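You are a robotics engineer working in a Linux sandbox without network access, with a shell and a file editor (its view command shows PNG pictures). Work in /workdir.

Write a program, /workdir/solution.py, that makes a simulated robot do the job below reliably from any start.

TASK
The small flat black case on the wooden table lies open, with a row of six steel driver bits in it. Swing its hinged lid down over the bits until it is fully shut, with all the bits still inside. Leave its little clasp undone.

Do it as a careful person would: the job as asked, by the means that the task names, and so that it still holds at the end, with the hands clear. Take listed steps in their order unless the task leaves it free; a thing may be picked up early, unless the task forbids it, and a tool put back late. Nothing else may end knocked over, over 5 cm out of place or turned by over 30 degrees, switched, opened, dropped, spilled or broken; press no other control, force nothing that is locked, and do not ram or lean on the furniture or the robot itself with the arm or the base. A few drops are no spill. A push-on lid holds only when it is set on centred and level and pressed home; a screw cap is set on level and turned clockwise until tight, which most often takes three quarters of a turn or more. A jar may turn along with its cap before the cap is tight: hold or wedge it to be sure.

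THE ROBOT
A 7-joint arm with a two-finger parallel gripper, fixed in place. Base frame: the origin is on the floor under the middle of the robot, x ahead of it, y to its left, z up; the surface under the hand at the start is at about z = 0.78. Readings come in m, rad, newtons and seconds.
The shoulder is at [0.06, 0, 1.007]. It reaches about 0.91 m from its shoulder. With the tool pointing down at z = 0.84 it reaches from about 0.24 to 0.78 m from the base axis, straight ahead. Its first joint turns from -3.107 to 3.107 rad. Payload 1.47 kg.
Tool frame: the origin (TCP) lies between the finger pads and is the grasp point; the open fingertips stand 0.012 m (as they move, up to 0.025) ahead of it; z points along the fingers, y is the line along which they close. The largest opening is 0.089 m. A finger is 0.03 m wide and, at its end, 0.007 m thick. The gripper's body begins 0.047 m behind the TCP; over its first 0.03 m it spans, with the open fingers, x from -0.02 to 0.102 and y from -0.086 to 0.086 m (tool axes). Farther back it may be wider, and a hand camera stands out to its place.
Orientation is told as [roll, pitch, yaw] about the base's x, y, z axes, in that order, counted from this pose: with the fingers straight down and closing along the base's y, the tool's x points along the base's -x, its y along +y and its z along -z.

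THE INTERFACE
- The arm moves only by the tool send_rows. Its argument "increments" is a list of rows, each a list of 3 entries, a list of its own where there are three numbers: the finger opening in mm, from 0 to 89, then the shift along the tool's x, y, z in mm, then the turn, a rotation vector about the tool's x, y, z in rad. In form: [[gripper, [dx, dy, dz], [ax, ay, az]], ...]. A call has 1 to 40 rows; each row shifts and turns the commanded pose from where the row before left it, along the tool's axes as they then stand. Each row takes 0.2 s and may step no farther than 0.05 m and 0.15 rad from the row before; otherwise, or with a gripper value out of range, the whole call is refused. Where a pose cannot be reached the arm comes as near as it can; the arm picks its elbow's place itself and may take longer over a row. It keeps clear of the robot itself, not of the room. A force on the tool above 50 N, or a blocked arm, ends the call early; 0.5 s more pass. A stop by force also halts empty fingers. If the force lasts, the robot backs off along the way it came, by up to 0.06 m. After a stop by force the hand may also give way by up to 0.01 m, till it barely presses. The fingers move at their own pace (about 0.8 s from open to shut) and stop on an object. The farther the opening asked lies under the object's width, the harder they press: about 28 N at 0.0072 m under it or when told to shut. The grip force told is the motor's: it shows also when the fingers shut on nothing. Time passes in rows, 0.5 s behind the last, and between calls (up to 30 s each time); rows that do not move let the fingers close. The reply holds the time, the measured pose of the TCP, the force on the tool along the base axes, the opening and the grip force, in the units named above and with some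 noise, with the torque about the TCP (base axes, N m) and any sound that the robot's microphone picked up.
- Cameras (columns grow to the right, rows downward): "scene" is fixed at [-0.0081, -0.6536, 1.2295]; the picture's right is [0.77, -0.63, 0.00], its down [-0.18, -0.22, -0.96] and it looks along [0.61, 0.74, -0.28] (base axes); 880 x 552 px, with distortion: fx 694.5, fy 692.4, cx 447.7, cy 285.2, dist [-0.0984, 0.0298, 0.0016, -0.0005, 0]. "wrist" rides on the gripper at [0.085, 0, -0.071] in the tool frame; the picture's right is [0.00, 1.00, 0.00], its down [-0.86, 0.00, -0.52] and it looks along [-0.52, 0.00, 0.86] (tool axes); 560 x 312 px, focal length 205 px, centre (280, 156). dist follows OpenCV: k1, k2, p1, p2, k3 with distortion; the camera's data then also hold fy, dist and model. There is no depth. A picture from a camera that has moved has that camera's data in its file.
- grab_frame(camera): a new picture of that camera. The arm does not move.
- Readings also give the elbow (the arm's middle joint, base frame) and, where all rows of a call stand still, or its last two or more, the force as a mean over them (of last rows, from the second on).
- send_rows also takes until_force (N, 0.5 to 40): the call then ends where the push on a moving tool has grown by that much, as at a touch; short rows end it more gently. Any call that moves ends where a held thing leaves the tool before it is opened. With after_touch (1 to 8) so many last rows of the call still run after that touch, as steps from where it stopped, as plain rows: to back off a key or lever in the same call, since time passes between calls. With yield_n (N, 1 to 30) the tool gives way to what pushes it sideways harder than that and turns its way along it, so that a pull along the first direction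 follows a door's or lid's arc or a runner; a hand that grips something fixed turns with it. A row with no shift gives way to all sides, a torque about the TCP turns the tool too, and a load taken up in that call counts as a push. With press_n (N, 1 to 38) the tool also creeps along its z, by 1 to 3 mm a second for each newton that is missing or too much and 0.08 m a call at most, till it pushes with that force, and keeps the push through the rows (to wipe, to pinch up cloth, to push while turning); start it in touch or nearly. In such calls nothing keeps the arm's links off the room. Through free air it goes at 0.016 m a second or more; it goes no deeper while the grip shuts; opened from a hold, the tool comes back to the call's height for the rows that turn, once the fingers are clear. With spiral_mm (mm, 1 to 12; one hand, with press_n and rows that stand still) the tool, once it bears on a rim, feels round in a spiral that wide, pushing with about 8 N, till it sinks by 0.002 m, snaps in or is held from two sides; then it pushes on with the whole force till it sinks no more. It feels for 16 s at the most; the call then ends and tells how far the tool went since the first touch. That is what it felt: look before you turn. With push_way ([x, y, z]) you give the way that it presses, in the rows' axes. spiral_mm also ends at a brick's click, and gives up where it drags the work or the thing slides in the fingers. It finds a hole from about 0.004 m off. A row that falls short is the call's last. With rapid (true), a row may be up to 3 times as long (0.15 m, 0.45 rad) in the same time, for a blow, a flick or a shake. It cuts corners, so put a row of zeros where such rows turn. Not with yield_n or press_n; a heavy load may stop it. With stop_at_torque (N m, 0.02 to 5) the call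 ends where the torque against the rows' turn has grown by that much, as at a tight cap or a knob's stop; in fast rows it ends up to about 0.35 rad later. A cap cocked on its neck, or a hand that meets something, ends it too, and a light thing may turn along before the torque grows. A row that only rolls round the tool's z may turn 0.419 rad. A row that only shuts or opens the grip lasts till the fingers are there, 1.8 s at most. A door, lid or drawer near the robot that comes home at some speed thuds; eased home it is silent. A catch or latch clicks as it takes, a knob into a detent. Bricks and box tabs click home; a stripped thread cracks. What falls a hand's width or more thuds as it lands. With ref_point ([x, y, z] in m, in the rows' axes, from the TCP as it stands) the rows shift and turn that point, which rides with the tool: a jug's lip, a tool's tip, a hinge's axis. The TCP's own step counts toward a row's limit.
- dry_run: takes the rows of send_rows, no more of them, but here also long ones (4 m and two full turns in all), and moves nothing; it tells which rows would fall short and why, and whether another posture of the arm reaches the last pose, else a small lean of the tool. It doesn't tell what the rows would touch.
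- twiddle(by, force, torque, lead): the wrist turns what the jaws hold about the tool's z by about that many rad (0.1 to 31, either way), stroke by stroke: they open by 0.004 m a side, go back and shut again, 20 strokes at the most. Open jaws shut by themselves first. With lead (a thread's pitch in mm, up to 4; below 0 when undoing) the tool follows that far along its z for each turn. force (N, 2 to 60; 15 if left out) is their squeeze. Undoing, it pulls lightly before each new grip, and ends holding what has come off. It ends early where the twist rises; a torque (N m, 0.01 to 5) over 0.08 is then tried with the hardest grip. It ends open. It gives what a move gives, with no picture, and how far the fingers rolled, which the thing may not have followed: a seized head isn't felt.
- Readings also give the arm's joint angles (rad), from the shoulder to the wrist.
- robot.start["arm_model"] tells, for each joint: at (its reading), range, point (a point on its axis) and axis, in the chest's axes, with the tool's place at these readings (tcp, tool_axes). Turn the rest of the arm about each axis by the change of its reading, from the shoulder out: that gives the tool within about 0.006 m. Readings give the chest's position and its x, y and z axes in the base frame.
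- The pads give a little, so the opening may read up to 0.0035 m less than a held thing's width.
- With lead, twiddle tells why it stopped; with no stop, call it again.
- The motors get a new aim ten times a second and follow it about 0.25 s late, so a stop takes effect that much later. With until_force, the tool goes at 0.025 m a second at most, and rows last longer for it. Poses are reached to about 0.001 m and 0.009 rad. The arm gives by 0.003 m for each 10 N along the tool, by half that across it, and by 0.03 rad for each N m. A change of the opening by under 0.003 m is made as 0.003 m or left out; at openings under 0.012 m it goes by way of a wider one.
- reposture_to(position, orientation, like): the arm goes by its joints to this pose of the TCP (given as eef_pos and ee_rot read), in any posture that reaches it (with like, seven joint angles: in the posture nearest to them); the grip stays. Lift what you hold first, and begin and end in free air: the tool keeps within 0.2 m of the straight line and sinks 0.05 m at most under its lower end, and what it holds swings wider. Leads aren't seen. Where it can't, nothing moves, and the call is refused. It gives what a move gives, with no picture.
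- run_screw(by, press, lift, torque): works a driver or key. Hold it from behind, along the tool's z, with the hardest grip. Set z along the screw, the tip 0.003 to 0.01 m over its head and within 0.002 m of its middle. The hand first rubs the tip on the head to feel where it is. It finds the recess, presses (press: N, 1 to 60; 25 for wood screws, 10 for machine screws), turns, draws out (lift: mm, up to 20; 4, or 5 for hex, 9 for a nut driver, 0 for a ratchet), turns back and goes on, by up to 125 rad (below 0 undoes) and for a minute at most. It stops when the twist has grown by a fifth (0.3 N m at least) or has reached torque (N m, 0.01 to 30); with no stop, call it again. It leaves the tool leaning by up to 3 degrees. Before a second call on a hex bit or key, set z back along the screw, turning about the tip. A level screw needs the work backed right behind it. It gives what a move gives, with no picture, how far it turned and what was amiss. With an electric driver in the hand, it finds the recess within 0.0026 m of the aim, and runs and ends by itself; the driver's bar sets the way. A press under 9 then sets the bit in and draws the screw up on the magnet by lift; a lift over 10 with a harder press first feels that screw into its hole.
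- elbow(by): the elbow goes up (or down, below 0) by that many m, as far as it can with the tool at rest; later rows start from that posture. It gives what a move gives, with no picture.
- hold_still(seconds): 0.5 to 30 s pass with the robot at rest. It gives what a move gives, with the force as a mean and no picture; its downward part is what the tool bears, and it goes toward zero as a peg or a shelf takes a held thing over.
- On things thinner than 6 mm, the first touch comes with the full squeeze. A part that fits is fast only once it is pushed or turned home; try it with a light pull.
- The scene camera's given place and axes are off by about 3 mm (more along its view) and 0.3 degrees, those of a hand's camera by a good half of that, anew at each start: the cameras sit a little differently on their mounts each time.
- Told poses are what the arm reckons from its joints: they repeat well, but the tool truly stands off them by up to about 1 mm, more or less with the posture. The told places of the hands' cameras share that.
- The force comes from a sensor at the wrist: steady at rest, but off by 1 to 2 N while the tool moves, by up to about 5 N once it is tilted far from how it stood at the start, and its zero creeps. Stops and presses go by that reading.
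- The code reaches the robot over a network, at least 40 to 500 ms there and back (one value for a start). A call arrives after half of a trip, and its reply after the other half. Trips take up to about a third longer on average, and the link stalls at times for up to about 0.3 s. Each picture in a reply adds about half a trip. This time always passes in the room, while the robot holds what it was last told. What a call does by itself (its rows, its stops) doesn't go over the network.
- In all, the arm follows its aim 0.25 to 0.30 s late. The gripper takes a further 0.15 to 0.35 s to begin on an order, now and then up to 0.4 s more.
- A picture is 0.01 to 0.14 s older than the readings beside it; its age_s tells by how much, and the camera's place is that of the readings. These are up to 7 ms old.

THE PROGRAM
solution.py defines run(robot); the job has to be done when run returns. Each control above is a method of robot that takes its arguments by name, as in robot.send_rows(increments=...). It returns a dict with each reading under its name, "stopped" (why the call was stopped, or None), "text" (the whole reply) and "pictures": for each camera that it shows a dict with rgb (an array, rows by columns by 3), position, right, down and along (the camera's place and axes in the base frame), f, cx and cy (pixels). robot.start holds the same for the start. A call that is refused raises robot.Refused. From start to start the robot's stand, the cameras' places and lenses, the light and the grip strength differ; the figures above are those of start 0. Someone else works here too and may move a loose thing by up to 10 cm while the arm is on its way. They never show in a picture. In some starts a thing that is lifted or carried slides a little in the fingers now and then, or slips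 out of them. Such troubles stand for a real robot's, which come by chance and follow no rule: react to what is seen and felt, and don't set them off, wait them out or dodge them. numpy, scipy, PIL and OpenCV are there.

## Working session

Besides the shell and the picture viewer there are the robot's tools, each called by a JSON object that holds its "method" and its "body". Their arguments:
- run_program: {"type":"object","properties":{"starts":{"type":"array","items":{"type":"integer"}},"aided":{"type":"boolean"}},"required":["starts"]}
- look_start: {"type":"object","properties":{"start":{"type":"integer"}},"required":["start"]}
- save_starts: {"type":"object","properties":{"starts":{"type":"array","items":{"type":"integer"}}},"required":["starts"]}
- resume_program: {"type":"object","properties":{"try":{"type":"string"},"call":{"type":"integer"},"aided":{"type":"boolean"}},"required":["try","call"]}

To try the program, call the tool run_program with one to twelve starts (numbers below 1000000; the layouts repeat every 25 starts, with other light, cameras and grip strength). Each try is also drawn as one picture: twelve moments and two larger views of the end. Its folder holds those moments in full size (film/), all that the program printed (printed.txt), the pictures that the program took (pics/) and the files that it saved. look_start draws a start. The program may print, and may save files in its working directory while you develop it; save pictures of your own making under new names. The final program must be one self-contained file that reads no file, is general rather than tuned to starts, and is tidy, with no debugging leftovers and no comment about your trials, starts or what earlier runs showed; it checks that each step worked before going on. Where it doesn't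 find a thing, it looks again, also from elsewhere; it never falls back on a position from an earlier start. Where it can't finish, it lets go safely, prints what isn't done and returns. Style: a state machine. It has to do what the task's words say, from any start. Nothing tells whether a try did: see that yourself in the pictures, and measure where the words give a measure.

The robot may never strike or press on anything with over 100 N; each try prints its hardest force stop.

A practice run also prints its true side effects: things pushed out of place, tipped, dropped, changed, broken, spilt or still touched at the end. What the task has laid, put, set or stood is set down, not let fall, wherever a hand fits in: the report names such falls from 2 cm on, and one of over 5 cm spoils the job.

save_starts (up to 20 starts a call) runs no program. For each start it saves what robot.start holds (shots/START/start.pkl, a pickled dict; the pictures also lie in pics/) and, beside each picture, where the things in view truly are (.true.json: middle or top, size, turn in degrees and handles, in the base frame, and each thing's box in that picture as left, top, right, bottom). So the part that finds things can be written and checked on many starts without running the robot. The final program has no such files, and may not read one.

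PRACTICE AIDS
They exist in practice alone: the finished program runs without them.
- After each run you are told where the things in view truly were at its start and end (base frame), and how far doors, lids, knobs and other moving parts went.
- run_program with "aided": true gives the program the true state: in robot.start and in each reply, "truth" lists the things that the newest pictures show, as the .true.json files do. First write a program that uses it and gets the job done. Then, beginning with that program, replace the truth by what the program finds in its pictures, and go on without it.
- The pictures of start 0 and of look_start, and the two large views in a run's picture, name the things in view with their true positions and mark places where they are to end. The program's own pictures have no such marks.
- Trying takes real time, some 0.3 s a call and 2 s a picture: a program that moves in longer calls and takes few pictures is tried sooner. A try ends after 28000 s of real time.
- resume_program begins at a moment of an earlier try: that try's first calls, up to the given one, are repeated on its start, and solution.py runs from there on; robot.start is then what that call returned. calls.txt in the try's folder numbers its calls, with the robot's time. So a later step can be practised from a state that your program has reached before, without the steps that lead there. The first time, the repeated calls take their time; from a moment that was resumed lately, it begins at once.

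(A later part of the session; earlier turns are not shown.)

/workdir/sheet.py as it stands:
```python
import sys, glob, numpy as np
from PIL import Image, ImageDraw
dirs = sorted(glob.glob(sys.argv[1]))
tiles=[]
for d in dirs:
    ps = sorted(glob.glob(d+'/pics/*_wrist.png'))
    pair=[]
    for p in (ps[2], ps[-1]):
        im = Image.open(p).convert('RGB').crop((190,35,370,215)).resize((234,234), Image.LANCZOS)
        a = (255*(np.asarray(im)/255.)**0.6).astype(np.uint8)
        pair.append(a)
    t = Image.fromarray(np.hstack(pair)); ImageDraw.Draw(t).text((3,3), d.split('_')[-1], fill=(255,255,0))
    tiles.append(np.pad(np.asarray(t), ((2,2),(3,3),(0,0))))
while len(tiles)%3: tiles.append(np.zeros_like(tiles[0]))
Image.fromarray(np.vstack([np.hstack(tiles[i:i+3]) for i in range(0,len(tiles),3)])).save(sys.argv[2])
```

View /workdir/pics/sheet11.png

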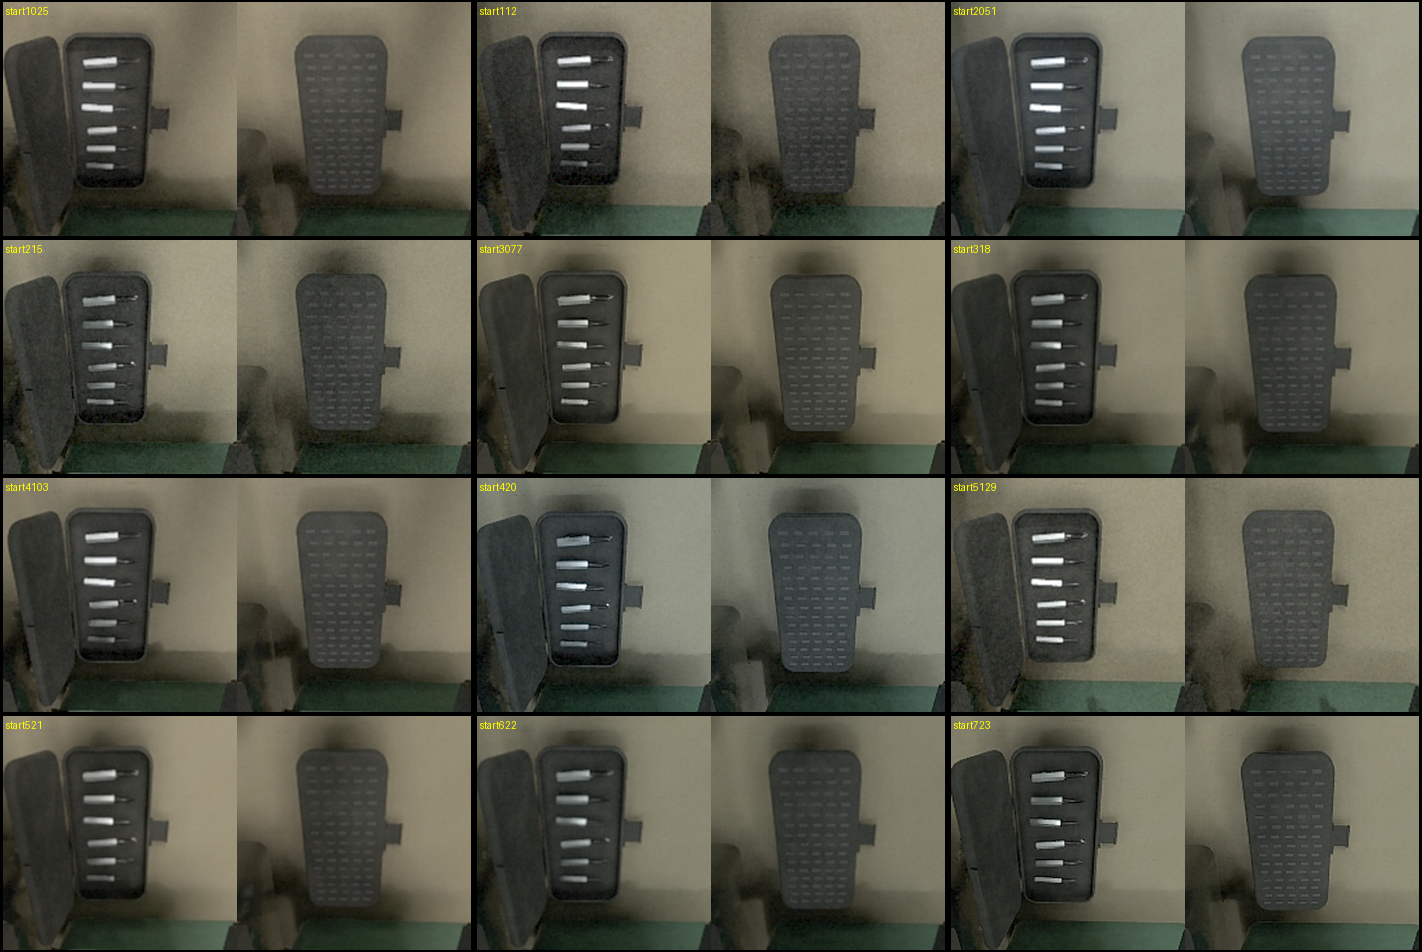

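{"method": "run_program", "body": {"starts": [10005,20006,30007,40008,50009,60010,70011,80013,90014,100016,200017,300019]}}

```text
start 10005: the program ran to its end; ended at 51 s after 26 calls; force stops 0; side effects: none; picture: runs/012_start10005/film.png
truly, at the start (base frame, m): bit case lid middle [0.573, 0.004, 0.836], turned to 100.0 degrees (shut 0.0, open 100.0); rag middle [0.621, 0.443, 0.793], its own corners [[0.597, 0.382, 0.781], [0.498, 0.485, 0.794], [0.596, 0.465, 0.805], [0.755, 0.374, 0.781]], 27% lying open; bit case clasp middle [0.571, 0.104, 0.786], turned to 85.0 degrees (shut 0.0, open 85.0); star driver bit middle [0.517, 0.055, 0.787], turned 96.0 degrees; 12 mm chrome socket middle [0.709, 0.205, 0.807], turned 92.0 degrees; cross driver bit middle [0.539, 0.054, 0.787], turned 92.0 degrees; 11 mm chrome socket middle [0.709, 0.184, 0.807], turned 92.0 degrees; flat driver bit middle [0.561, 0.052, 0.787], turned 87.0 degrees; ribbed bit case middle [0.572, 0.056, 0.789], turned 92.0 degrees; star driver bit middle [0.583, 0.057, 0.787], turned 96.0 degrees; cross driver bit middle [0.605, 0.055, 0.787], turned 92.0 degrees; flat driver bit middle [0.627, 0.054, 0.787], turned 87.0 degrees; drill box middle [0.722, 0.078, 0.846], turned 117.0 degrees; chair-end toolbox latch middle [0.695, 0.004, 0.873], turned to 165.0 degrees (shut 0.0, open 165.0); rivet box middle [0.763, 0.129, 0.797], turned 85.0 degrees
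truly, at the end (base frame, m): bit case lid middle [0.573, 0.055, 0.803], turned to -0.0 degrees (shut 0.0, open 100.0); chair-end toolbox latch middle [0.695, 0.004, 0.873], turned to 165.0 degrees (shut 0.0, open 165.0); ribbed bit case middle [0.573, 0.056, 0.789], turned 92.0 degrees; bit case clasp middle [0.572, 0.104, 0.786], turned to 85.0 degrees (shut 0.0, open 85.0); drill box middle [0.722, 0.078, 0.846], turned 117.0 degrees; 8 mm chrome socket middle [0.711, 0.121, 0.807], turned 92.0 degrees; cloth tape roll middle [0.728, 0.047, 0.809], turned 90.0 degrees; 9 mm chrome socket middle [0.711, 0.142, 0.807], turned 92.0 degrees; 10 mm chrome socket middle [0.71, 0.163, 0.807], turned 92.0 degrees; 11 mm chrome socket middle [0.709, 0.184, 0.807], turned 92.0 degrees; 12 mm chrome socket middle [0.709, 0.205, 0.807], turned 92.0 degrees; cable clip bag middle [0.797, 0.04, 0.841], turned 179.0 degrees; rivet box middle [0.763, 0.129, 0.797], turned 85.0 degrees; screw box middle [0.803, 0.046, 0.802], turned -180.0 degrees; rubber mallet middle [0.907, 0.136, 0.828], turned 173.0 degrees; 19 mm impact socket middle [0.825, 0.097, 0.797], turned -175.0 degrees
truly, parts that move: bit case lid turns from 0 (shut) to 100 (open) degrees: 100 at the start, -0 to 100 on the way, -0 at the end; bit case clasp turns from 0 (shut) to 85 (open) degrees: 85 at the start, 85 to 85 on the way, 85 at the end; chair-end toolbox latch turns from 0 (shut) to 165 (open) degrees: 165 at the start, 165 to 165 on the way, 165 at the end
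The lid is shut and the hand is clear.

start 20006: the program ran to its end; ended at 62 s after 28 calls; force stops 0; side effects: none; picture: runs/012_start20006/film.png
truly, at the start (base frame, m): bit case lid middle [0.573, -0.046, 0.836], turned to 100.0 degrees (shut 0.0, open 100.0); medium adjustable wrench jaw middle [0.728, -0.241, 0.794], slid to 0.0208 (shut 0.0, open 0.035); medium adjustable wrench worm middle [0.752, -0.254, 0.793], turned to 1509.7 degrees (shut 0.0, open 2555.0); chair-end toolbox latch middle [0.695, -0.045, 0.873], turned to 165.0 degrees (shut 0.0, open 165.0); star driver bit middle [0.517, 0.005, 0.787], turned 96.0 degrees; cross driver bit middle [0.539, 0.004, 0.787], turned 92.0 degrees; large adjustable wrench worm middle [0.744, -0.167, 0.796], turned to 1858.1 degrees (shut 0.0, open 2555.0); flat driver bit middle [0.561, 0.002, 0.787], turned 88.0 degrees; ribbed bit case middle [0.572, 0.006, 0.789], turned 92.0 degrees; star driver bit middle [0.583, 0.007, 0.787], turned 96.0 degrees; cross driver bit middle [0.605, 0.006, 0.787], turned 92.0 degrees
truly, at the end (base frame, m): bit case lid middle [0.572, 0.005, 0.803], turned to -0.0 degrees (shut 0.0, open 100.0); chair-end toolbox latch middle [0.695, -0.045, 0.873], turned to 165.0 degrees (shut 0.0, open 165.0); ribbed bit case middle [0.572, 0.006, 0.789], turned 92.0 degrees; bit case clasp middle [0.571, 0.054, 0.786], turned to 85.0 degrees (shut 0.0, open 85.0); drill box middle [0.722, 0.028, 0.846], turned 117.0 degrees; 8 mm chrome socket middle [0.711, 0.071, 0.807], turned 92.0 degrees; cloth tape roll middle [0.728, -0.003, 0.809], turned 90.0 degrees; 10 mm chrome socket middle [0.71, 0.113, 0.807], turned 92.0 degrees; cable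 clip bag middle [0.797, -0.01, 0.841], turned 179.0 degrees; rivet box middle [0.763, 0.079, 0.797], turned 85.0 degrees; screw box middle [0.803, -0.004, 0.802], turned -180.0 degrees; rubber mallet middle [0.907, 0.087, 0.828], turned 173.0 degrees; 19 mm impact socket middle [0.825, 0.047, 0.797], turned -175.0 degrees; medium adjustable wrench jaw middle [0.728, -0.241, 0.794], slid to 0.0208 (shut 0.0, open 0.035); combination pliers arm middle [0.889, 0.052, 0.811], turned to 0.0 degrees (shut 0.0, open 38.0); combination pliers middle [0.88, 0.072, 0.811], turned -177.0 degrees
truly, parts that move: bit case lid turns from 0 (shut) to 100 (open) degrees: 100 at the start, -0 to 100 on the way, -0 at the end; medium adjustable wrench jaw slides from 0 (shut) to 35 (open) mm: 20.8 at the start, 20.8 to 20.8 on the way, 20.8 at the end; medium adjustable wrench worm turns from 0 (shut) to 2555 (open) degrees: 1509.7 at the start, 1509.7 to 1509.7 on the way, 1509.7 at the end; chair-end toolbox latch turns from 0 (shut) to 165 (open) degrees: 165 at the start, 165 to 165 on the way, 165 at the end; large adjustable wrench worm turns from 0 (shut) to 2555 (open) degrees: 1858.1 at the start, 1858.1 to 1858.1 on the way, 1858.1 at the end; bit case clasp turns from 0 (shut) to 85 (open) degrees: 85 at the start, 85 to 85 on the way, 85 at the end; combination pliers arm turns from 0 (shut) to 38 (open) degrees: 0 at the start, 0 to 0 on the way, 0 at the end
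The lid is shut and the hand is clear.

start 30007: the program ran to its end; ended at 49 s after 26 calls; force stops 0; side effects: none; picture: runs/012_start30007/film.png
truly, at the start (base frame, m): bit case lid middle [0.573, 0.054, 0.836], turned to 100.0 degrees (shut 0.0, open 100.0); star driver bit middle [0.517, 0.105, 0.787], turned 96.0 degrees; cross driver bit middle [0.539, 0.104, 0.787], turned 92.0 degrees; flat driver bit middle [0.561, 0.102, 0.787], turned 88.0 degrees; ribbed bit case middle [0.572, 0.106, 0.789], turned 92.0 degrees; bit case clasp middle [0.571, 0.154, 0.786], turned to 85.0 degrees (shut 0.0, open 85.0); star driver bit middle [0.583, 0.107, 0.787], turned 96.0 degrees; cross driver bit middle [0.605, 0.106, 0.787], turned 92.0 degrees; chair-end toolbox latch middle [0.695, 0.055, 0.873], turned to 165.0 degrees (shut 0.0, open 165.0); flat driver bit middle [0.627, 0.104, 0.787], turned 88.0 degrees
truly, at the end (base frame, m): bit case lid middle [0.573, 0.106, 0.803], turned to -0.0 degrees (shut 0.0, open 100.0); chair-end toolbox latch middle [0.695, 0.055, 0.873], turned to 165.0 degrees (shut 0.0, open 165.0); star driver bit middle [0.518, 0.106, 0.787], turned 96.0 degrees; ribbed bit case middle [0.573, 0.107, 0.789], turned 92.0 degrees; bit case clasp middle [0.572, 0.155, 0.786], turned to 85.0 degrees (shut 0.0, open 85.0); drill box middle [0.722, 0.128, 0.846], turned 117.0 degrees; 8 mm chrome socket middle [0.711, 0.171, 0.807], turned 92.0 degrees; cloth tape roll middle [0.728, 0.097, 0.809], turned 90.0 degrees; 9 mm chrome socket middle [0.711, 0.192, 0.807], turned 92.0 degrees; cable clip bag middle [0.797, 0.09, 0.841], turned 179.0 degrees; rivet box middle [0.763, 0.179, 0.797],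 turned 85.0 degrees; screw box middle [0.803, 0.096, 0.802], turned -180.0 degrees; rubber mallet middle [0.907, 0.187, 0.828], turned 173.0 degrees; 19 mm impact socket middle [0.825, 0.147, 0.797], turned -175.0 degrees; medium adjustable wrench jaw middle [0.728, -0.141, 0.794], slid to 0.0208 (shut 0.0, open 0.035); combination pliers arm middle [0.889, 0.152, 0.811], turned to 0.0 degrees (shut 0.0, open 38.0)
truly, parts that move: bit case lid turns from 0 (shut) to 100 (open) degrees: 100 at the start, -0 to 100 on the way, -0 at the end; bit case clasp turns from 0 (shut) to 85 (open) degrees: 85 at the start, 85 to 85 on the way, 85 at the end; chair-end toolbox latch turns from 0 (shut) to 165 (open) degrees: 165 at the start, 165 to 165 on the way, 165 at the end; large adjustable wrench worm turns from 0 (shut) to 2555 (open) degrees: 1858.1 at the start, 1858.1 to 1858.1 on the way, 1858.1 at the end; medium adjustable wrench jaw slides from 0 (shut) to 35 (open) mm: 20.8 at the start, 20.8 to 20.8 on the way, 20.8 at the end; combination pliers arm turns from 0 (shut) to 38 (open) degrees: 0 at the start, 0 to 0 on the way, 0 at the end
The lid is shut and the hand is clear.

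start 40008: the program ran to its end; ended at 52 s after 26 calls; force stops 0; side effects: none; picture: runs/012_start40008/film.png
truly, at the start (base frame, m): bit case lid middle [0.573, 0.004, 0.836], turned to 100.0 degrees (shut 0.0, open 100.0); star driver bit middle [0.517, 0.055, 0.787], turned 96.0 degrees; bit case clasp middle [0.571, 0.104, 0.786], turned to 85.0 degrees (shut 0.0, open 85.0); cross driver bit middle [0.539, 0.054, 0.787], turned 92.0 degrees; rag middle [0.621, 0.444, 0.793], its own corners [[0.597, 0.382, 0.781], [0.498, 0.485, 0.794], [0.596, 0.465, 0.805], [0.755, 0.375, 0.781]], 27% lying open
truly, at the end (base frame, m): bit case lid middle [0.573, 0.055, 0.803], turned to -0.0 degrees (shut 0.0, open 100.0); chair-end toolbox latch middle [0.695, 0.005, 0.873], turned to 165.0 degrees (shut 0.0, open 165.0); ribbed bit case middle [0.573, 0.057, 0.789], turned 92.0 degrees; bit case clasp middle [0.572, 0.104, 0.786], turned to 85.0 degrees (shut 0.0, open 85.0); drill box middle [0.722, 0.078, 0.846], turned 117.0 degrees; 8 mm chrome socket middle [0.711, 0.121, 0.807], turned 92.0 degrees; 9 mm chrome socket middle [0.711, 0.142, 0.807], turned 92.0 degrees; cloth tape roll middle [0.728, 0.047, 0.809], turned 90.0 degrees; 10 mm chrome socket middle [0.71, 0.163, 0.807], turned 92.0 degrees; 11 mm chrome socket middle [0.709, 0.184, 0.807], turned 92.0 degrees; 12 mm chrome socket middle [0.708, 0.205, 0.807], turned 92.0 degrees; cable clip bag middle [0.797, 0.04, 0.841], turned 179.0 degrees; rivet box middle [0.763, 0.129, 0.797], turned 85.0 degrees; large adjustable wrench jaw middle [0.716, -0.095, 0.796], slid to 0.032 (shut 0.0, open 0.044); screw box middle [0.803, 0.046, 0.802], turned -180.0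 degrees; rubber mallet middle [0.907, 0.137, 0.828], turned 173.0 degrees
truly, parts that move: bit case lid turns from 0 (shut) to 100 (open) degrees: 100 at the start, -0 to 100 on the way, -0 at the end; bit case clasp turns from 0 (shut) to 85 (open) degrees: 85 at the start, 85 to 85 on the way, 85 at the end; chair-end toolbox latch turns from 0 (shut) to 165 (open) degrees: 165 at the start, 165 to 165 on the way, 165 at the end; large adjustable wrench jaw slides from 0 (shut) to 44 (open) mm: 32 at the start, 32 to 32 on the way, 32 at the end
The lid is shut and the hand is clear.

start 50009: the program ran to its end; ended at 48 s after 26 calls; force stops 0; side effects: none; picture: runs/012_start50009/film.png
truly, at the start (base frame, m): bit case lid middle [0.573, -0.046, 0.836], turned to 100.0 degrees (shut 0.0, open 100.0); star driver bit middle [0.517, 0.005, 0.787], turned 96.0 degrees; cross driver bit middle [0.539, 0.004, 0.787], turned 92.0 degrees; flat driver bit middle [0.561, 0.002, 0.787], turned 88.0 degrees; ribbed bit case middle [0.572, 0.006, 0.789], turned 92.0 degrees; star driver bit middle [0.583, 0.007, 0.787], turned 96.0 degrees; bit case clasp middle [0.571, 0.054, 0.786], turned to 85.0 degrees (shut 0.0, open 85.0); cross driver bit middle [0.605, 0.006, 0.787], turned 92.0 degrees; chair-end toolbox latch middle [0.695, -0.045, 0.873], turned to 165.0 degrees (shut 0.0, open 165.0); flat driver bit middle [0.627, 0.004, 0.787], turned 88.0 degrees; drill box middle [0.722, 0.028, 0.846], turned 117.0 degrees; cloth tape roll middle [0.728, -0.003, 0.809], turned 90.0 degrees; cable clip bag middle [0.797, -0.01, 0.841], turned 179.0 degrees; rivet box middle [0.763, 0.079, 0.797], turned 85.0 degrees
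truly, at the end (base frame, m): bit case lid middle [0.573, 0.005, 0.803], turned to -0.0 degrees (shut 0.0, open 100.0); chair-end toolbox latch middle [0.695, -0.045, 0.873], turned to 165.0 degrees (shut 0.0, open 165.0); ribbed bit case middle [0.573, 0.007, 0.789], turned 92.0 degrees; bit case clasp middle [0.571, 0.054, 0.786], turned to 85.0 degrees (shut 0.0, open 85.0); drill box middle [0.722, 0.028, 0.846], turned 117.0 degrees; 8 mm chrome socket middle [0.711, 0.071, 0.807], turned 92.0 degrees; cloth tape roll middle [0.728, -0.003, 0.809], turned 90.0 degrees; 9 mm chrome socket middle [0.711, 0.092, 0.807], turned 92.0 degrees; 10 mm chrome socket middle [0.71, 0.113, 0.807], turned 92.0 degrees; cable clip bag middle [0.797, -0.01, 0.841], turned 179.0 degrees; rivet box middle [0.763, 0.079, 0.797], turned 85.0 degrees; screw box middle [0.803, -0.004, 0.802], turned -180.0 degrees; rubber mallet middle [0.907, 0.087, 0.828], turned 173.0 degrees; 19 mm impact socket middle [0.825, 0.047, 0.797], turned -175.0 degrees; medium adjustable wrench jaw middle [0.728, -0.241, 0.794], slid to 0.0208 (shut 0.0, open 0.035); combination pliers arm middle [0.889, 0.052, 0.811], turned to 0.0 degrees (shut 0.0, open 38.0)
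truly, parts that move: bit case lid turns from 0 (shut) to 100 (open) degrees: 100 at the start, -0 to 100 on the way, -0 at the end; bit case clasp turns from 0 (shut) to 85 (open) degrees: 85 at the start, 85 to 85 on the way, 85 at the end; chair-end toolbox latch turns from 0 (shut) to 165 (open) degrees: 165 at the start, 165 to 165 on the way, 165 at the end; medium adjustable wrench jaw slides from 0 (shut) to 35 (open) mm: 20.8 at the start, 20.8 to 20.8 on the way, 20.8 at the end; combination pliers arm turns from 0 (shut) to 38 (open) degrees: 0 at the start, 0 to 0 on the way, 0 at the end
The lid is shut and the hand is clear.

start 60010: the program ran to its end; ended at 55 s after 26 calls; force stops 0; side effects: none; picture: runs/012_start60010/film.png
truly, at the start (base frame, m): bit case lid middle [0.573, 0.054, 0.836], turned to 100.0 degrees (shut 0.0, open 100.0); bit case clasp middle [0.571, 0.154, 0.786], turned to 85.0 degrees (shut 0.0, open 85.0); star driver bit middle [0.517, 0.105, 0.787], turned 96.0 degrees; cross driver bit middle [0.539, 0.104, 0.787], turned 92.0 degrees; flat driver bit middle [0.561, 0.102, 0.787], turned 87.0 degrees; ribbed bit case middle [0.572, 0.106, 0.789], turned 92.0 degrees; star driver bit middle [0.583, 0.107, 0.787], turned 96.0 degrees; chair-end toolbox latch middle [0.695, 0.054, 0.873], turned to 165.0 degrees (shut 0.0, open 165.0); cross driver bit middle [0.605, 0.105, 0.787], turned 92.0 degrees; drill box middle [0.722, 0.128, 0.846], turned 117.0 degrees; 12 mm chrome socket middle [0.709, 0.255, 0.807], turned 92.0 degrees; 11 mm chrome socket middle [0.709, 0.234, 0.807], turned 92.0 degrees; flat driver bit middle [0.627, 0.104, 0.787], turned 87.0 degrees; 10 mm chrome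 socket middle [0.71, 0.213, 0.807], turned 92.0 degrees; 9 mm chrome socket middle [0.711, 0.192, 0.807], turned 92.0 degrees; 8 mm chrome socket middle [0.711, 0.171, 0.807], turned 92.0 degrees
truly, at the end (base frame, m): bit case lid middle [0.573, 0.105, 0.803], turned to -0.0 degrees (shut 0.0, open 100.0); chair-end toolbox latch middle [0.695, 0.054, 0.873], turned to 165.0 degrees (shut 0.0, open 165.0); ribbed bit case middle [0.573, 0.106, 0.789], turned 91.0 degrees; bit case clasp middle [0.572, 0.154, 0.786], turned to 85.0 degrees (shut 0.0, open 85.0); drill box middle [0.722, 0.128, 0.846], turned 117.0 degrees; 8 mm chrome socket middle [0.711, 0.171, 0.807], turned 92.0 degrees; cloth tape roll middle [0.728, 0.097, 0.809], turned 90.0 degrees; 9 mm chrome socket middle [0.711, 0.192, 0.807], turned 92.0 degrees; 10 mm chrome socket middle [0.71, 0.213, 0.807], turned 92.0 degrees; 11 mm chrome socket middle [0.709, 0.234, 0.807], turned 92.0 degrees; cable clip bag middle [0.797, 0.09, 0.841], turned 179.0 degrees; rivet box middle [0.763, 0.179, 0.797], turned 85.0 degrees; screw box middle [0.803, 0.096, 0.802], turned -180.0 degrees; rubber mallet middle [0.907, 0.186, 0.828], turned 173.0 degrees; 19 mm impact socket middle [0.825, 0.147, 0.797], turned -175.0 degrees; medium adjustable wrench jaw middle [0.728, -0.142, 0.794], slid to 0.0208 (shut 0.0, open 0.035)
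truly, parts that move: bit case lid turns from 0 (shut) to 100 (open) degrees: 100 at the start, -0 to 100 on the way, -0 at the end; bit case clasp turns from 0 (shut) to 85 (open) degrees: 85 at the start, 85 to 85 on the way, 85 at the end; chair-end toolbox latch turns from 0 (shut) to 165 (open) degrees: 165 at the start, 165 to 165 on the way, 165 at the end; medium adjustable wrench jaw slides from 0 (shut) to 35 (open) mm: 20.8 at the start, 20.8 to 20.8 on the way, 20.8 at the end
The lid is shut and the hand is clear.

start 70011: the program ran to its end; ended at 51 s after 26 calls; force stops 0; side effects: none; picture: runs/012_start70011/film.png
truly, at the start (base frame, m): bit case lid middle [0.573, 0.004, 0.836], turned to 100.0 degrees (shut 0.0, open 100.0); star driver bit middle [0.517, 0.055, 0.787], turned 96.0 degrees; cross driver bit middle [0.539, 0.054, 0.787], turned 92.0 degrees; bit case clasp middle [0.571, 0.104, 0.786], turned to 85.0 degrees (shut 0.0, open 85.0); flat driver bit middle [0.561, 0.052, 0.787], turned 88.0 degrees; ribbed bit case middle [0.572, 0.056, 0.789], turned 92.0 degrees; star driver bit middle [0.583, 0.057, 0.787], turned 96.0 degrees; cross driver bit middle [0.605, 0.056, 0.787], turned 92.0 degrees; flat driver bit middle [0.627, 0.054, 0.787], turned 88.0 degrees; chair-end toolbox latch middle [0.695, 0.005, 0.873], turned to 165.0 degrees (shut 0.0, open 165.0); drill box middle [0.722, 0.078, 0.846], turned 117.0 degrees; cloth tape roll middle [0.728, 0.047, 0.809], turned 90.0 degrees; rivet box middle [0.763, 0.129, 0.797], turned 85.0 degrees; cable clip bag middle [0.797, 0.04, 0.841], turned 179.0 degrees; rubber mallet middle [0.907, 0.137, 0.828], turned 173.0 degrees; screw box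 middle [0.803, 0.046, 0.802], turned -180.0 degrees
truly, at the end (base frame, m): bit case lid middle [0.573, 0.055, 0.803], turned to -0.0 degrees (shut 0.0, open 100.0); chair-end toolbox latch middle [0.695, 0.005, 0.873], turned to 165.0 degrees (shut 0.0, open 165.0); ribbed bit case middle [0.573, 0.057, 0.789], turned 91.0 degrees; bit case clasp middle [0.572, 0.104, 0.786], turned to 85.0 degrees (shut 0.0, open 85.0); drill box middle [0.722, 0.078, 0.846], turned 117.0 degrees; 8 mm chrome socket middle [0.711, 0.121, 0.807], turned 92.0 degrees; cloth tape roll middle [0.728, 0.047, 0.809], turned 90.0 degrees; 9 mm chrome socket middle [0.711, 0.142, 0.807], turned 92.0 degrees; 11 mm chrome socket middle [0.709, 0.184, 0.807], turned 92.0 degrees; cable clip bag middle [0.797, 0.04, 0.841], turned 179.0 degrees; rivet box middle [0.763, 0.129, 0.797], turned 85.0 degrees; screw box middle [0.803, 0.046, 0.802], turned -180.0 degrees; rubber mallet middle [0.907, 0.137, 0.828], turned 173.0 degrees; 19 mm impact socket middle [0.825, 0.097, 0.797], turned -175.0 degrees; medium adjustable wrench jaw middle [0.728, -0.191, 0.794], slid to 0.0208 (shut 0.0, open 0.035); combination pliers arm middle [0.889, 0.102, 0.811], turned to 0.0 degrees (shut 0.0, open 38.0)
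truly, parts that move: bit case lid turns from 0 (shut) to 100 (open) degrees: 100 at the start, -0 to 100 on the way, -0 at the end; bit case clasp turns from 0 (shut) to 85 (open) degrees: 85 at the start, 85 to 85 on the way, 85 at the end; chair-end toolbox latch turns from 0 (shut) to 165 (open) degrees: 165 at the start, 165 to 165 on the way, 165 at the end; medium adjustable wrench jaw slides from 0 (shut) to 35 (open) mm: 20.8 at the start, 20.8 to 20.8 on the way, 20.8 at the end; combination pliers arm turns from 0 (shut) to 38 (open) degrees: 0 at the start, 0 to 0 on the way, 0 at the end
The lid is shut and the hand is clear.

start 80013: the program ran to its end; ended at 55 s after 26 calls; force stops 0; side effects: none; picture: runs/012_start80013/film.png
truly, at the start (base frame, m): bit case lid middle [0.573, 0.004, 0.836], turned to 100.0 degrees (shut 0.0, open 100.0); rag middle [0.621, 0.444, 0.793], its own corners [[0.597, 0.382, 0.781], [0.498, 0.485, 0.794], [0.596, 0.465, 0.805], [0.755, 0.375, 0.781]], 27% lying open; star driver bit middle [0.517, 0.055, 0.787], turned 96.0 degrees; bit case clasp middle [0.571, 0.104, 0.786], turned to 85.0 degrees (shut 0.0, open 85.0); cross driver bit middle [0.539, 0.054, 0.787], turned 92.0 degrees; flat driver bit middle [0.561, 0.052, 0.787], turned 88.0 degrees
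truly, at the end (base frame, m): bit case lid middle [0.573, 0.055, 0.803], turned to -0.0 degrees (shut 0.0, open 100.0); chair-end toolbox latch middle [0.695, 0.005, 0.873], turned to 165.0 degrees (shut 0.0, open 165.0); ribbed bit case middle [0.573, 0.057, 0.789], turned 92.0 degrees; bit case clasp middle [0.572, 0.104, 0.786], turned to 85.0 degrees (shut 0.0, open 85.0); drill box middle [0.722, 0.078, 0.846], turned 117.0 degrees; 8 mm chrome socket middle [0.711, 0.121, 0.807], turned 92.0 degrees; cloth tape roll middle [0.728, 0.047, 0.809], turned 90.0 degrees; 9 mm chrome socket middle [0.711, 0.142, 0.807], turned 92.0 degrees; 10 mm chrome socket middle [0.71, 0.163, 0.807], turned 92.0 degrees; 11 mm chrome socket middle [0.709, 0.184, 0.807], turned 92.0 degrees; socket rail middle [0.71, 0.163, 0.792], turned 92.0 degrees; cable clip bag middle [0.797, 0.04, 0.841], turned 179.0 degrees; rivet box middle [0.763, 0.129, 0.797], turned 85.0 degrees; screw box middle [0.803, 0.046, 0.802], turned -180.0 degrees; rubber mallet middle [0.907, 0.137, 0.828], turned 173.0 degrees; 19 mm impact socket middle [0.825, 0.097, 0.797], turned -175.0 degrees
truly, parts that move: bit case lid turns from 0 (shut) to 100 (open) degrees: 100 at the start, -0 to 100 on the way, -0 at the end; bit case clasp turns from 0 (shut) to 85 (open) degrees: 85 at the start, 85 to 85 on the way, 85 at the end; chair-end toolbox latch turns from 0 (shut) to 165 (open) degrees: 165 at the start, 165 to 165 on the way, 165 at the end
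The lid is shut and the hand is clear.

start 90014: the program ran to its end; ended at 49 s after 26 calls; force stops 0; side effects: none; picture: runs/012_start90014/film.png
truly, at the start (base frame, m): bit case lid middle [0.573, 0.054, 0.836], turned to 100.0 degrees (shut 0.0, open 100.0); star driver bit middle [0.517, 0.105, 0.787], turned 96.0 degrees; cross driver bit middle [0.539, 0.104, 0.787], turned 92.0 degrees; bit case clasp middle [0.571, 0.154, 0.786], turned to 85.0 degrees (shut 0.0, open 85.0); flat driver bit middle [0.561, 0.102, 0.787], turned 88.0 degrees; ribbed bit case middle [0.572, 0.106, 0.789], turned 92.0 degrees; star driver bit middle [0.583, 0.107, 0.787], turned 96.0 degrees; cross driver bit middle [0.605, 0.106, 0.787], turned 92.0 degrees; flat driver bit middle [0.627, 0.104, 0.787], turned 88.0 degrees; chair-end toolbox latch middle [0.695, 0.055, 0.873], turned to 165.0 degrees (shut 0.0, open 165.0); drill box middle [0.722, 0.128, 0.846], turned 117.0 degrees; cloth tape roll middle [0.728, 0.097, 0.809], turned 90.0 degrees; rivet box middle [0.763, 0.179, 0.797], turned 85.0 degrees; cable clip bag middle [0.797, 0.09, 0.841], turned 179.0 degrees; rubber mallet middle [0.907, 0.187, 0.828], turned 173.0 degrees; screw box middle [0.803, 0.096, 0.802], turned -180.0 degrees
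truly, at the end (base frame, m): bit case lid middle [0.574, 0.105, 0.803], turned to -0.0 degrees (shut 0.0, open 100.0); chair-end toolbox latch middle [0.695, 0.055, 0.873], turned to 165.0 degrees (shut 0.0, open 165.0); ribbed bit case middle [0.574, 0.107, 0.789], turned 92.0 degrees; bit case clasp middle [0.572, 0.154, 0.786], turned to 85.0 degrees (shut 0.0, open 85.0); drill box middle [0.722, 0.128, 0.846], turned 117.0 degrees; 9 mm chrome socket middle [0.711, 0.192, 0.807], turned 92.0 degrees; cloth tape roll middle [0.728, 0.097, 0.809], turned 90.0 degrees; 10 mm chrome socket middle [0.71, 0.213, 0.807], turned 92.0 degrees; cable clip bag middle [0.797, 0.09, 0.841], turned 179.0 degrees; rivet box middle [0.763, 0.179, 0.797], turned 85.0 degrees; screw box middle [0.803, 0.096, 0.802], turned -180.0 degrees; rubber mallet middle [0.907, 0.187, 0.828], turned 173.0 degrees; 19 mm impact socket middle [0.825, 0.147, 0.797], turned -175.0 degrees; medium adjustable wrench jaw middle [0.728, -0.141, 0.794], slid to 0.0208 (shut 0.0, open 0.035); combination pliers arm middle [0.889, 0.152, 0.811], turned to 0.0 degrees (shut 0.0, open 38.0); medium adjustable wrench worm middle [0.752, -0.154, 0.793], turned to 1509.7 degrees (shut 0.0, open 2555.0)
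truly, parts that move: bit case lid turns from 0 (shut) to 100 (open) degrees: 100 at the start, -0 to 100 on the way, -0 at the end; bit case clasp turns from 0 (shut) to 85 (open) degrees: 85 at the start, 85 to 85 on the way, 85 at the end; chair-end toolbox latch turns from 0 (shut) to 165 (open) degrees: 165 at the start, 165 to 165 on the way, 165 at the end; large adjustable wrench worm turns from 0 (shut) to 2555 (open) degrees: 1858.1 at the start, 1858.1 to 1858.1 on the way, 1858.1 at the end; medium adjustable wrench jaw slides from 0 (shut) to 35 (open) mm: 20.8 at the start, 20.8 to 20.8 on the way, 20.8 at the end; combination pliers arm turns from 0 (shut) to 38 (open) degrees: 0 at the start, 0 to 0 on the way, 0 at the end; medium adjustable wrench worm turns from 0 (shut) to 2555 (open) degrees: 1509.7 at the start, 1509.7 to 1509.7 on the way, 1509.7 at the end
The lid is shut and the hand is clear.

start 100016: the program ran to its end; ended at 49 s after 26 calls; force stops 0; side effects: none; picture: runs/012_start100016/film.png
truly, at the start (base frame, m): bit case lid middle [0.573, 0.054, 0.836], turned to 100.0 degrees (shut 0.0, open 100.0); star driver bit middle [0.517, 0.105, 0.787], turned 96.0 degrees
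truly, at the end (base frame, m): bit case lid middle [0.574, 0.105, 0.803], turned to -0.0 degrees (shut 0.0, open 100.0); chair-end toolbox latch middle [0.695, 0.055, 0.873], turned to 165.0 degrees (shut 0.0, open 165.0); ribbed bit case middle [0.574, 0.107, 0.789], turned 91.0 degrees; bit case clasp middle [0.572, 0.154, 0.786], turned to 85.0 degrees (shut 0.0, open 85.0); drill box middle [0.722, 0.128, 0.846], turned 117.0 degrees; 8 mm chrome socket middle [0.711, 0.171, 0.807], turned 92.0 degrees; 9 mm chrome socket middle [0.711, 0.192, 0.807], turned 92.0 degrees; cloth tape roll middle [0.728, 0.097, 0.809], turned 90.0 degrees; 10 mm chrome socket middle [0.71, 0.213, 0.807], turned 92.0 degrees; 11 mm chrome socket middle [0.709, 0.234, 0.807], turned 92.0 degrees; socket rail middle [0.71, 0.213, 0.792], turned 92.0 degrees; 12 mm chrome socket middle [0.708, 0.255, 0.807], turned 92.0 degrees; cable clip bag middle [0.797, 0.09, 0.841], turned 179.0 degrees; rivet box middle [0.763, 0.179, 0.797], turned 85.0 degrees; screw box middle [0.803, 0.096, 0.802], turned -180.0 degrees; rubber mallet middle [0.907, 0.187, 0.828], turned 173.0 degrees
truly, parts that move: bit case lid turns from 0 (shut) to 100 (open) degrees: 100 at the start, -0 to 100 on the way, -0 at the end; bit case clasp turns from 0 (shut) to 85 (open) degrees: 85 at the start, 85 to 85 on the way, 85 at the end; chair-end toolbox latch turns from 0 (shut) to 165 (open) degrees: 165 at the start, 165 to 165 on the way, 165 at the end
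The lid is shut and the hand is clear.

start 200017: the program ran to its end; ended at 54 s after 26 calls; force stops 0; side effects: none; picture: runs/012_start200017/film.png
truly, at the start (base frame, m): bit case lid middle [0.573, 0.004, 0.836], turned to 100.0 degrees (shut 0.0, open 100.0); star driver bit middle [0.517, 0.055, 0.787], turned 96.0 degrees; cross driver bit middle [0.539, 0.054, 0.787], turned 92.0 degrees; flat driver bit middle [0.561, 0.052, 0.787], turned 88.0 degrees; bit case clasp middle [0.571, 0.104, 0.786], turned to 85.0 degrees (shut 0.0, open 85.0); ribbed bit case middle [0.572, 0.056, 0.789], turned 92.0 degrees; star driver bit middle [0.583, 0.057, 0.787], turned 96.0 degrees; cross driver bit middle [0.605, 0.056, 0.787], turned 92.0 degrees; chair-end toolbox latch middle [0.695, 0.005, 0.873], turned to 165.0 degrees (shut 0.0, open 165.0); flat driver bit middle [0.627, 0.054, 0.787], turned 88.0 degrees; drill box middle [0.722, 0.078, 0.846], turned 117.0 degrees
truly, at the end (base frame, m): bit case lid middle [0.574, 0.055, 0.803], turned to -0.0 degrees (shut 0.0, open 100.0); chair-end toolbox latch middle [0.695, 0.005, 0.873], turned to 165.0 degrees (shut 0.0, open 165.0); ribbed bit case middle [0.574, 0.057, 0.789], turned 92.0 degrees; bit case clasp middle [0.572, 0.104, 0.786], turned to 85.0 degrees (shut 0.0, open 85.0); drill box middle [0.722, 0.078, 0.846], turned 117.0 degrees; 8 mm chrome socket middle [0.711, 0.121, 0.807], turned 92.0 degrees; cloth tape roll middle [0.728, 0.047, 0.809], turned 90.0 degrees; 9 mm chrome socket middle [0.711, 0.142, 0.807], turned 92.0 degrees; 10 mm chrome socket middle [0.71, 0.163, 0.807], turned 92.0 degrees; 11 mm chrome socket middle [0.709, 0.184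, 0.807], turned 92.0 degrees; socket rail middle [0.71, 0.163, 0.792], turned 92.0 degrees; 12 mm chrome socket middle [0.708, 0.205, 0.807], turned 92.0 degrees; cable clip bag middle [0.797, 0.04, 0.841], turned 179.0 degrees; rivet box middle [0.763, 0.129, 0.797], turned 85.0 degrees; screw box middle [0.803, 0.046, 0.802], turned -180.0 degrees; rubber mallet middle [0.907, 0.137, 0.828], turned 173.0 degrees
truly, parts that move: bit case lid turns from 0 (shut) to 100 (open) degrees: 100 at the start, -0 to 100 on the way, -0 at the end; bit case clasp turns from 0 (shut) to 85 (open) degrees: 85 at the start, 85 to 85 on the way, 85 at the end; chair-end toolbox latch turns from 0 (shut) to 165 (open) degrees: 165 at the start, 165 to 165 on the way, 165 at the end
The lid is shut and the hand is clear.

start 300019: the program ran to its end; ended at 57 s after 28 calls; force stops 0; side effects: none; picture: runs/012_start300019/film.png
truly, at the start (base frame, m): bit case lid middle [0.573, 0.004, 0.836], turned to 100.0 degrees (shut 0.0, open 100.0); star driver bit middle [0.517, 0.055, 0.787], turned 96.0 degrees; cross driver bit middle [0.539, 0.054, 0.787], turned 92.0 degrees; chair-end toolbox latch middle [0.695, 0.005, 0.873], turned to 165.0 degrees (shut 0.0, open 165.0); flat driver bit middle [0.561, 0.052, 0.787], turned 88.0 degrees; ribbed bit case middle [0.572, 0.056, 0.789], turned 92.0 degrees; star driver bit middle [0.583, 0.057, 0.787], turned 96.0 degrees; cross driver bit middle [0.605, 0.056, 0.787], turned 92.0 degrees; flat driver bit middle [0.627, 0.054, 0.787], turned 88.0 degrees; bit case clasp middle [0.571, 0.104, 0.786], turned to 85.0 degrees (shut 0.0, open 85.0); medium adjustable wrench jaw middle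 [0.728, -0.191, 0.794], slid to 0.0208 (shut 0.0, open 0.035); large adjustable wrench worm middle [0.744, -0.117, 0.796], turned to 1858.1 degrees (shut 0.0, open 2555.0); drill box middle [0.722, 0.078, 0.846], turned 117.0 degrees; cloth tape roll middle [0.728, 0.047, 0.809], turned 90.0 degrees
truly, at the end (base frame, m): bit case lid middle [0.573, 0.055, 0.803], turned to -0.0 degrees (shut 0.0, open 100.0); chair-end toolbox latch middle [0.695, 0.005, 0.873], turned to 165.0 degrees (shut 0.0, open 165.0); ribbed bit case middle [0.573, 0.057, 0.789], turned 92.0 degrees; bit case clasp middle [0.572, 0.104, 0.786], turned to 85.0 degrees (shut 0.0, open 85.0); drill box middle [0.722, 0.078, 0.846], turned 117.0 degrees; 8 mm chrome socket middle [0.711, 0.121, 0.807], turned 92.0 degrees; cloth tape roll middle [0.728, 0.047, 0.809], turned 90.0 degrees; 9 mm chrome socket middle [0.711, 0.142, 0.807], turned 92.0 degrees; 10 mm chrome socket middle [0.71, 0.163, 0.807], turned 92.0 degrees; cable clip bag middle [0.797, 0.04, 0.841], turned 179.0 degrees; rivet box middle [0.763, 0.129, 0.797], turned 85.0 degrees; screw box middle [0.803, 0.046, 0.802], turned -180.0 degrees; rubber mallet middle [0.907, 0.137, 0.828], turned 173.0 degrees; 19 mm impact socket middle [0.825, 0.097, 0.797], turned -175.0 degrees; medium adjustable wrench jaw middle [0.728, -0.191, 0.794], slid to 0.0208 (shut 0.0, open 0.035); combination pliers arm middle [0.889, 0.102, 0.811], turned to 0.0 degrees (shut 0.0, open 38.0)
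truly, parts that move: bit case lid turns from 0 (shut) to 100 (open) degrees: 100 at the start, -0 to 100 on the way, -0 at the end; chair-end toolbox latch turns from 0 (shut) to 165 (open) degrees: 165 at the start, 165 to 165 on the way, 165 at the end; bit case clasp turns from 0 (shut) to 85 (open) degrees: 85 at the start, 85 to 85 on the way, 85 at the end; medium adjustable wrench jaw slides from 0 (shut) to 35 (open) mm: 20.8 at the start, 20.8 to 20.8 on the way, 20.8 at the end; large adjustable wrench worm turns from 0 (shut) to 2555 (open) degrees: 1858.1 at the start, 1858.1 to 1858.1 on the way, 1858.1 at the end; combination pliers arm turns from 0 (shut) to 38 (open) degrees: 0 at the start, 0 to 0 on the way, 0 at the end
The lid is shut and the hand is clear.
```

View /workdir/runs/012_start30007/film.png

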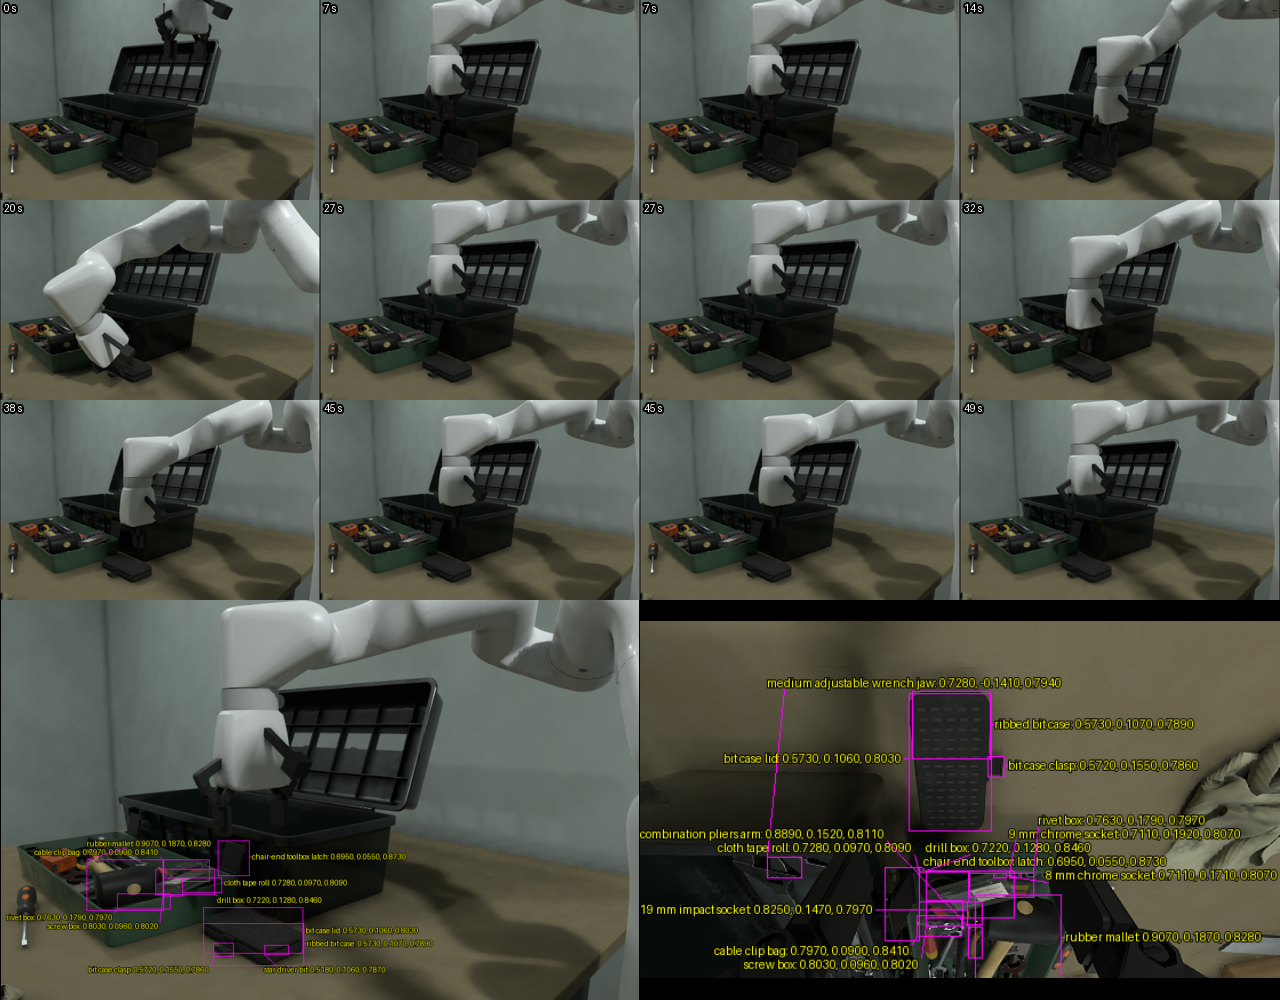

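```bash
cd /workdir && python sheet.py 'runs/012_*' pics/sheet12.png; cmp solution.py runs/012_start30007/solution.py && cmp solution.py runs/011_start112/solution.py && echo same; grep -nE "open\(|pickle|truth|imwrite|np\.save" solution.py; python -m pyflakes solution.py 2>&1 | head -3
```

```text
same
python3.13: No module named pyflakes
```

View /workdir/pics/sheet12.png

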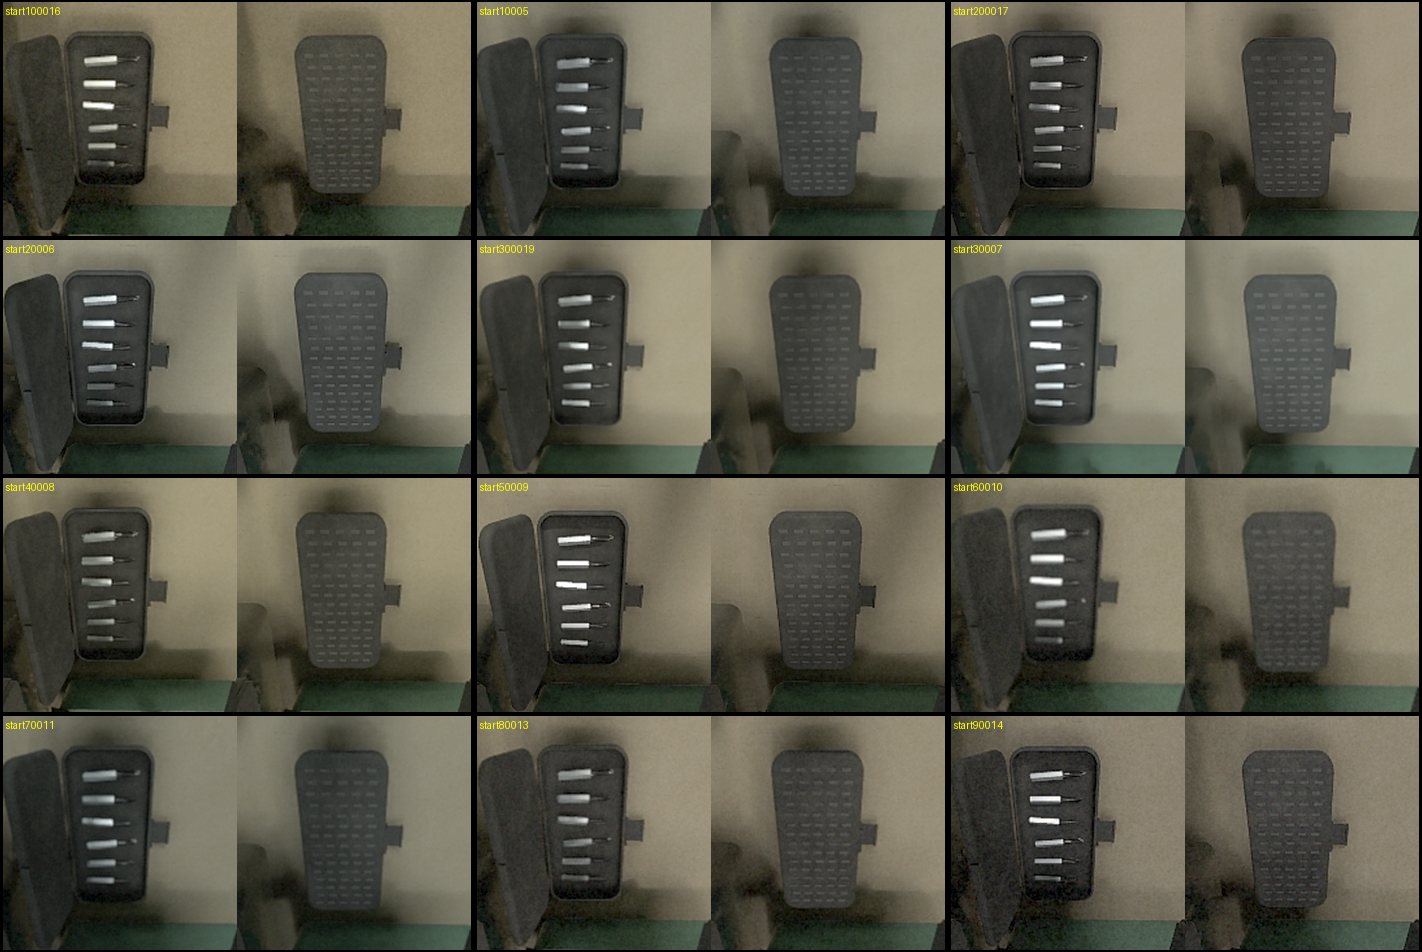

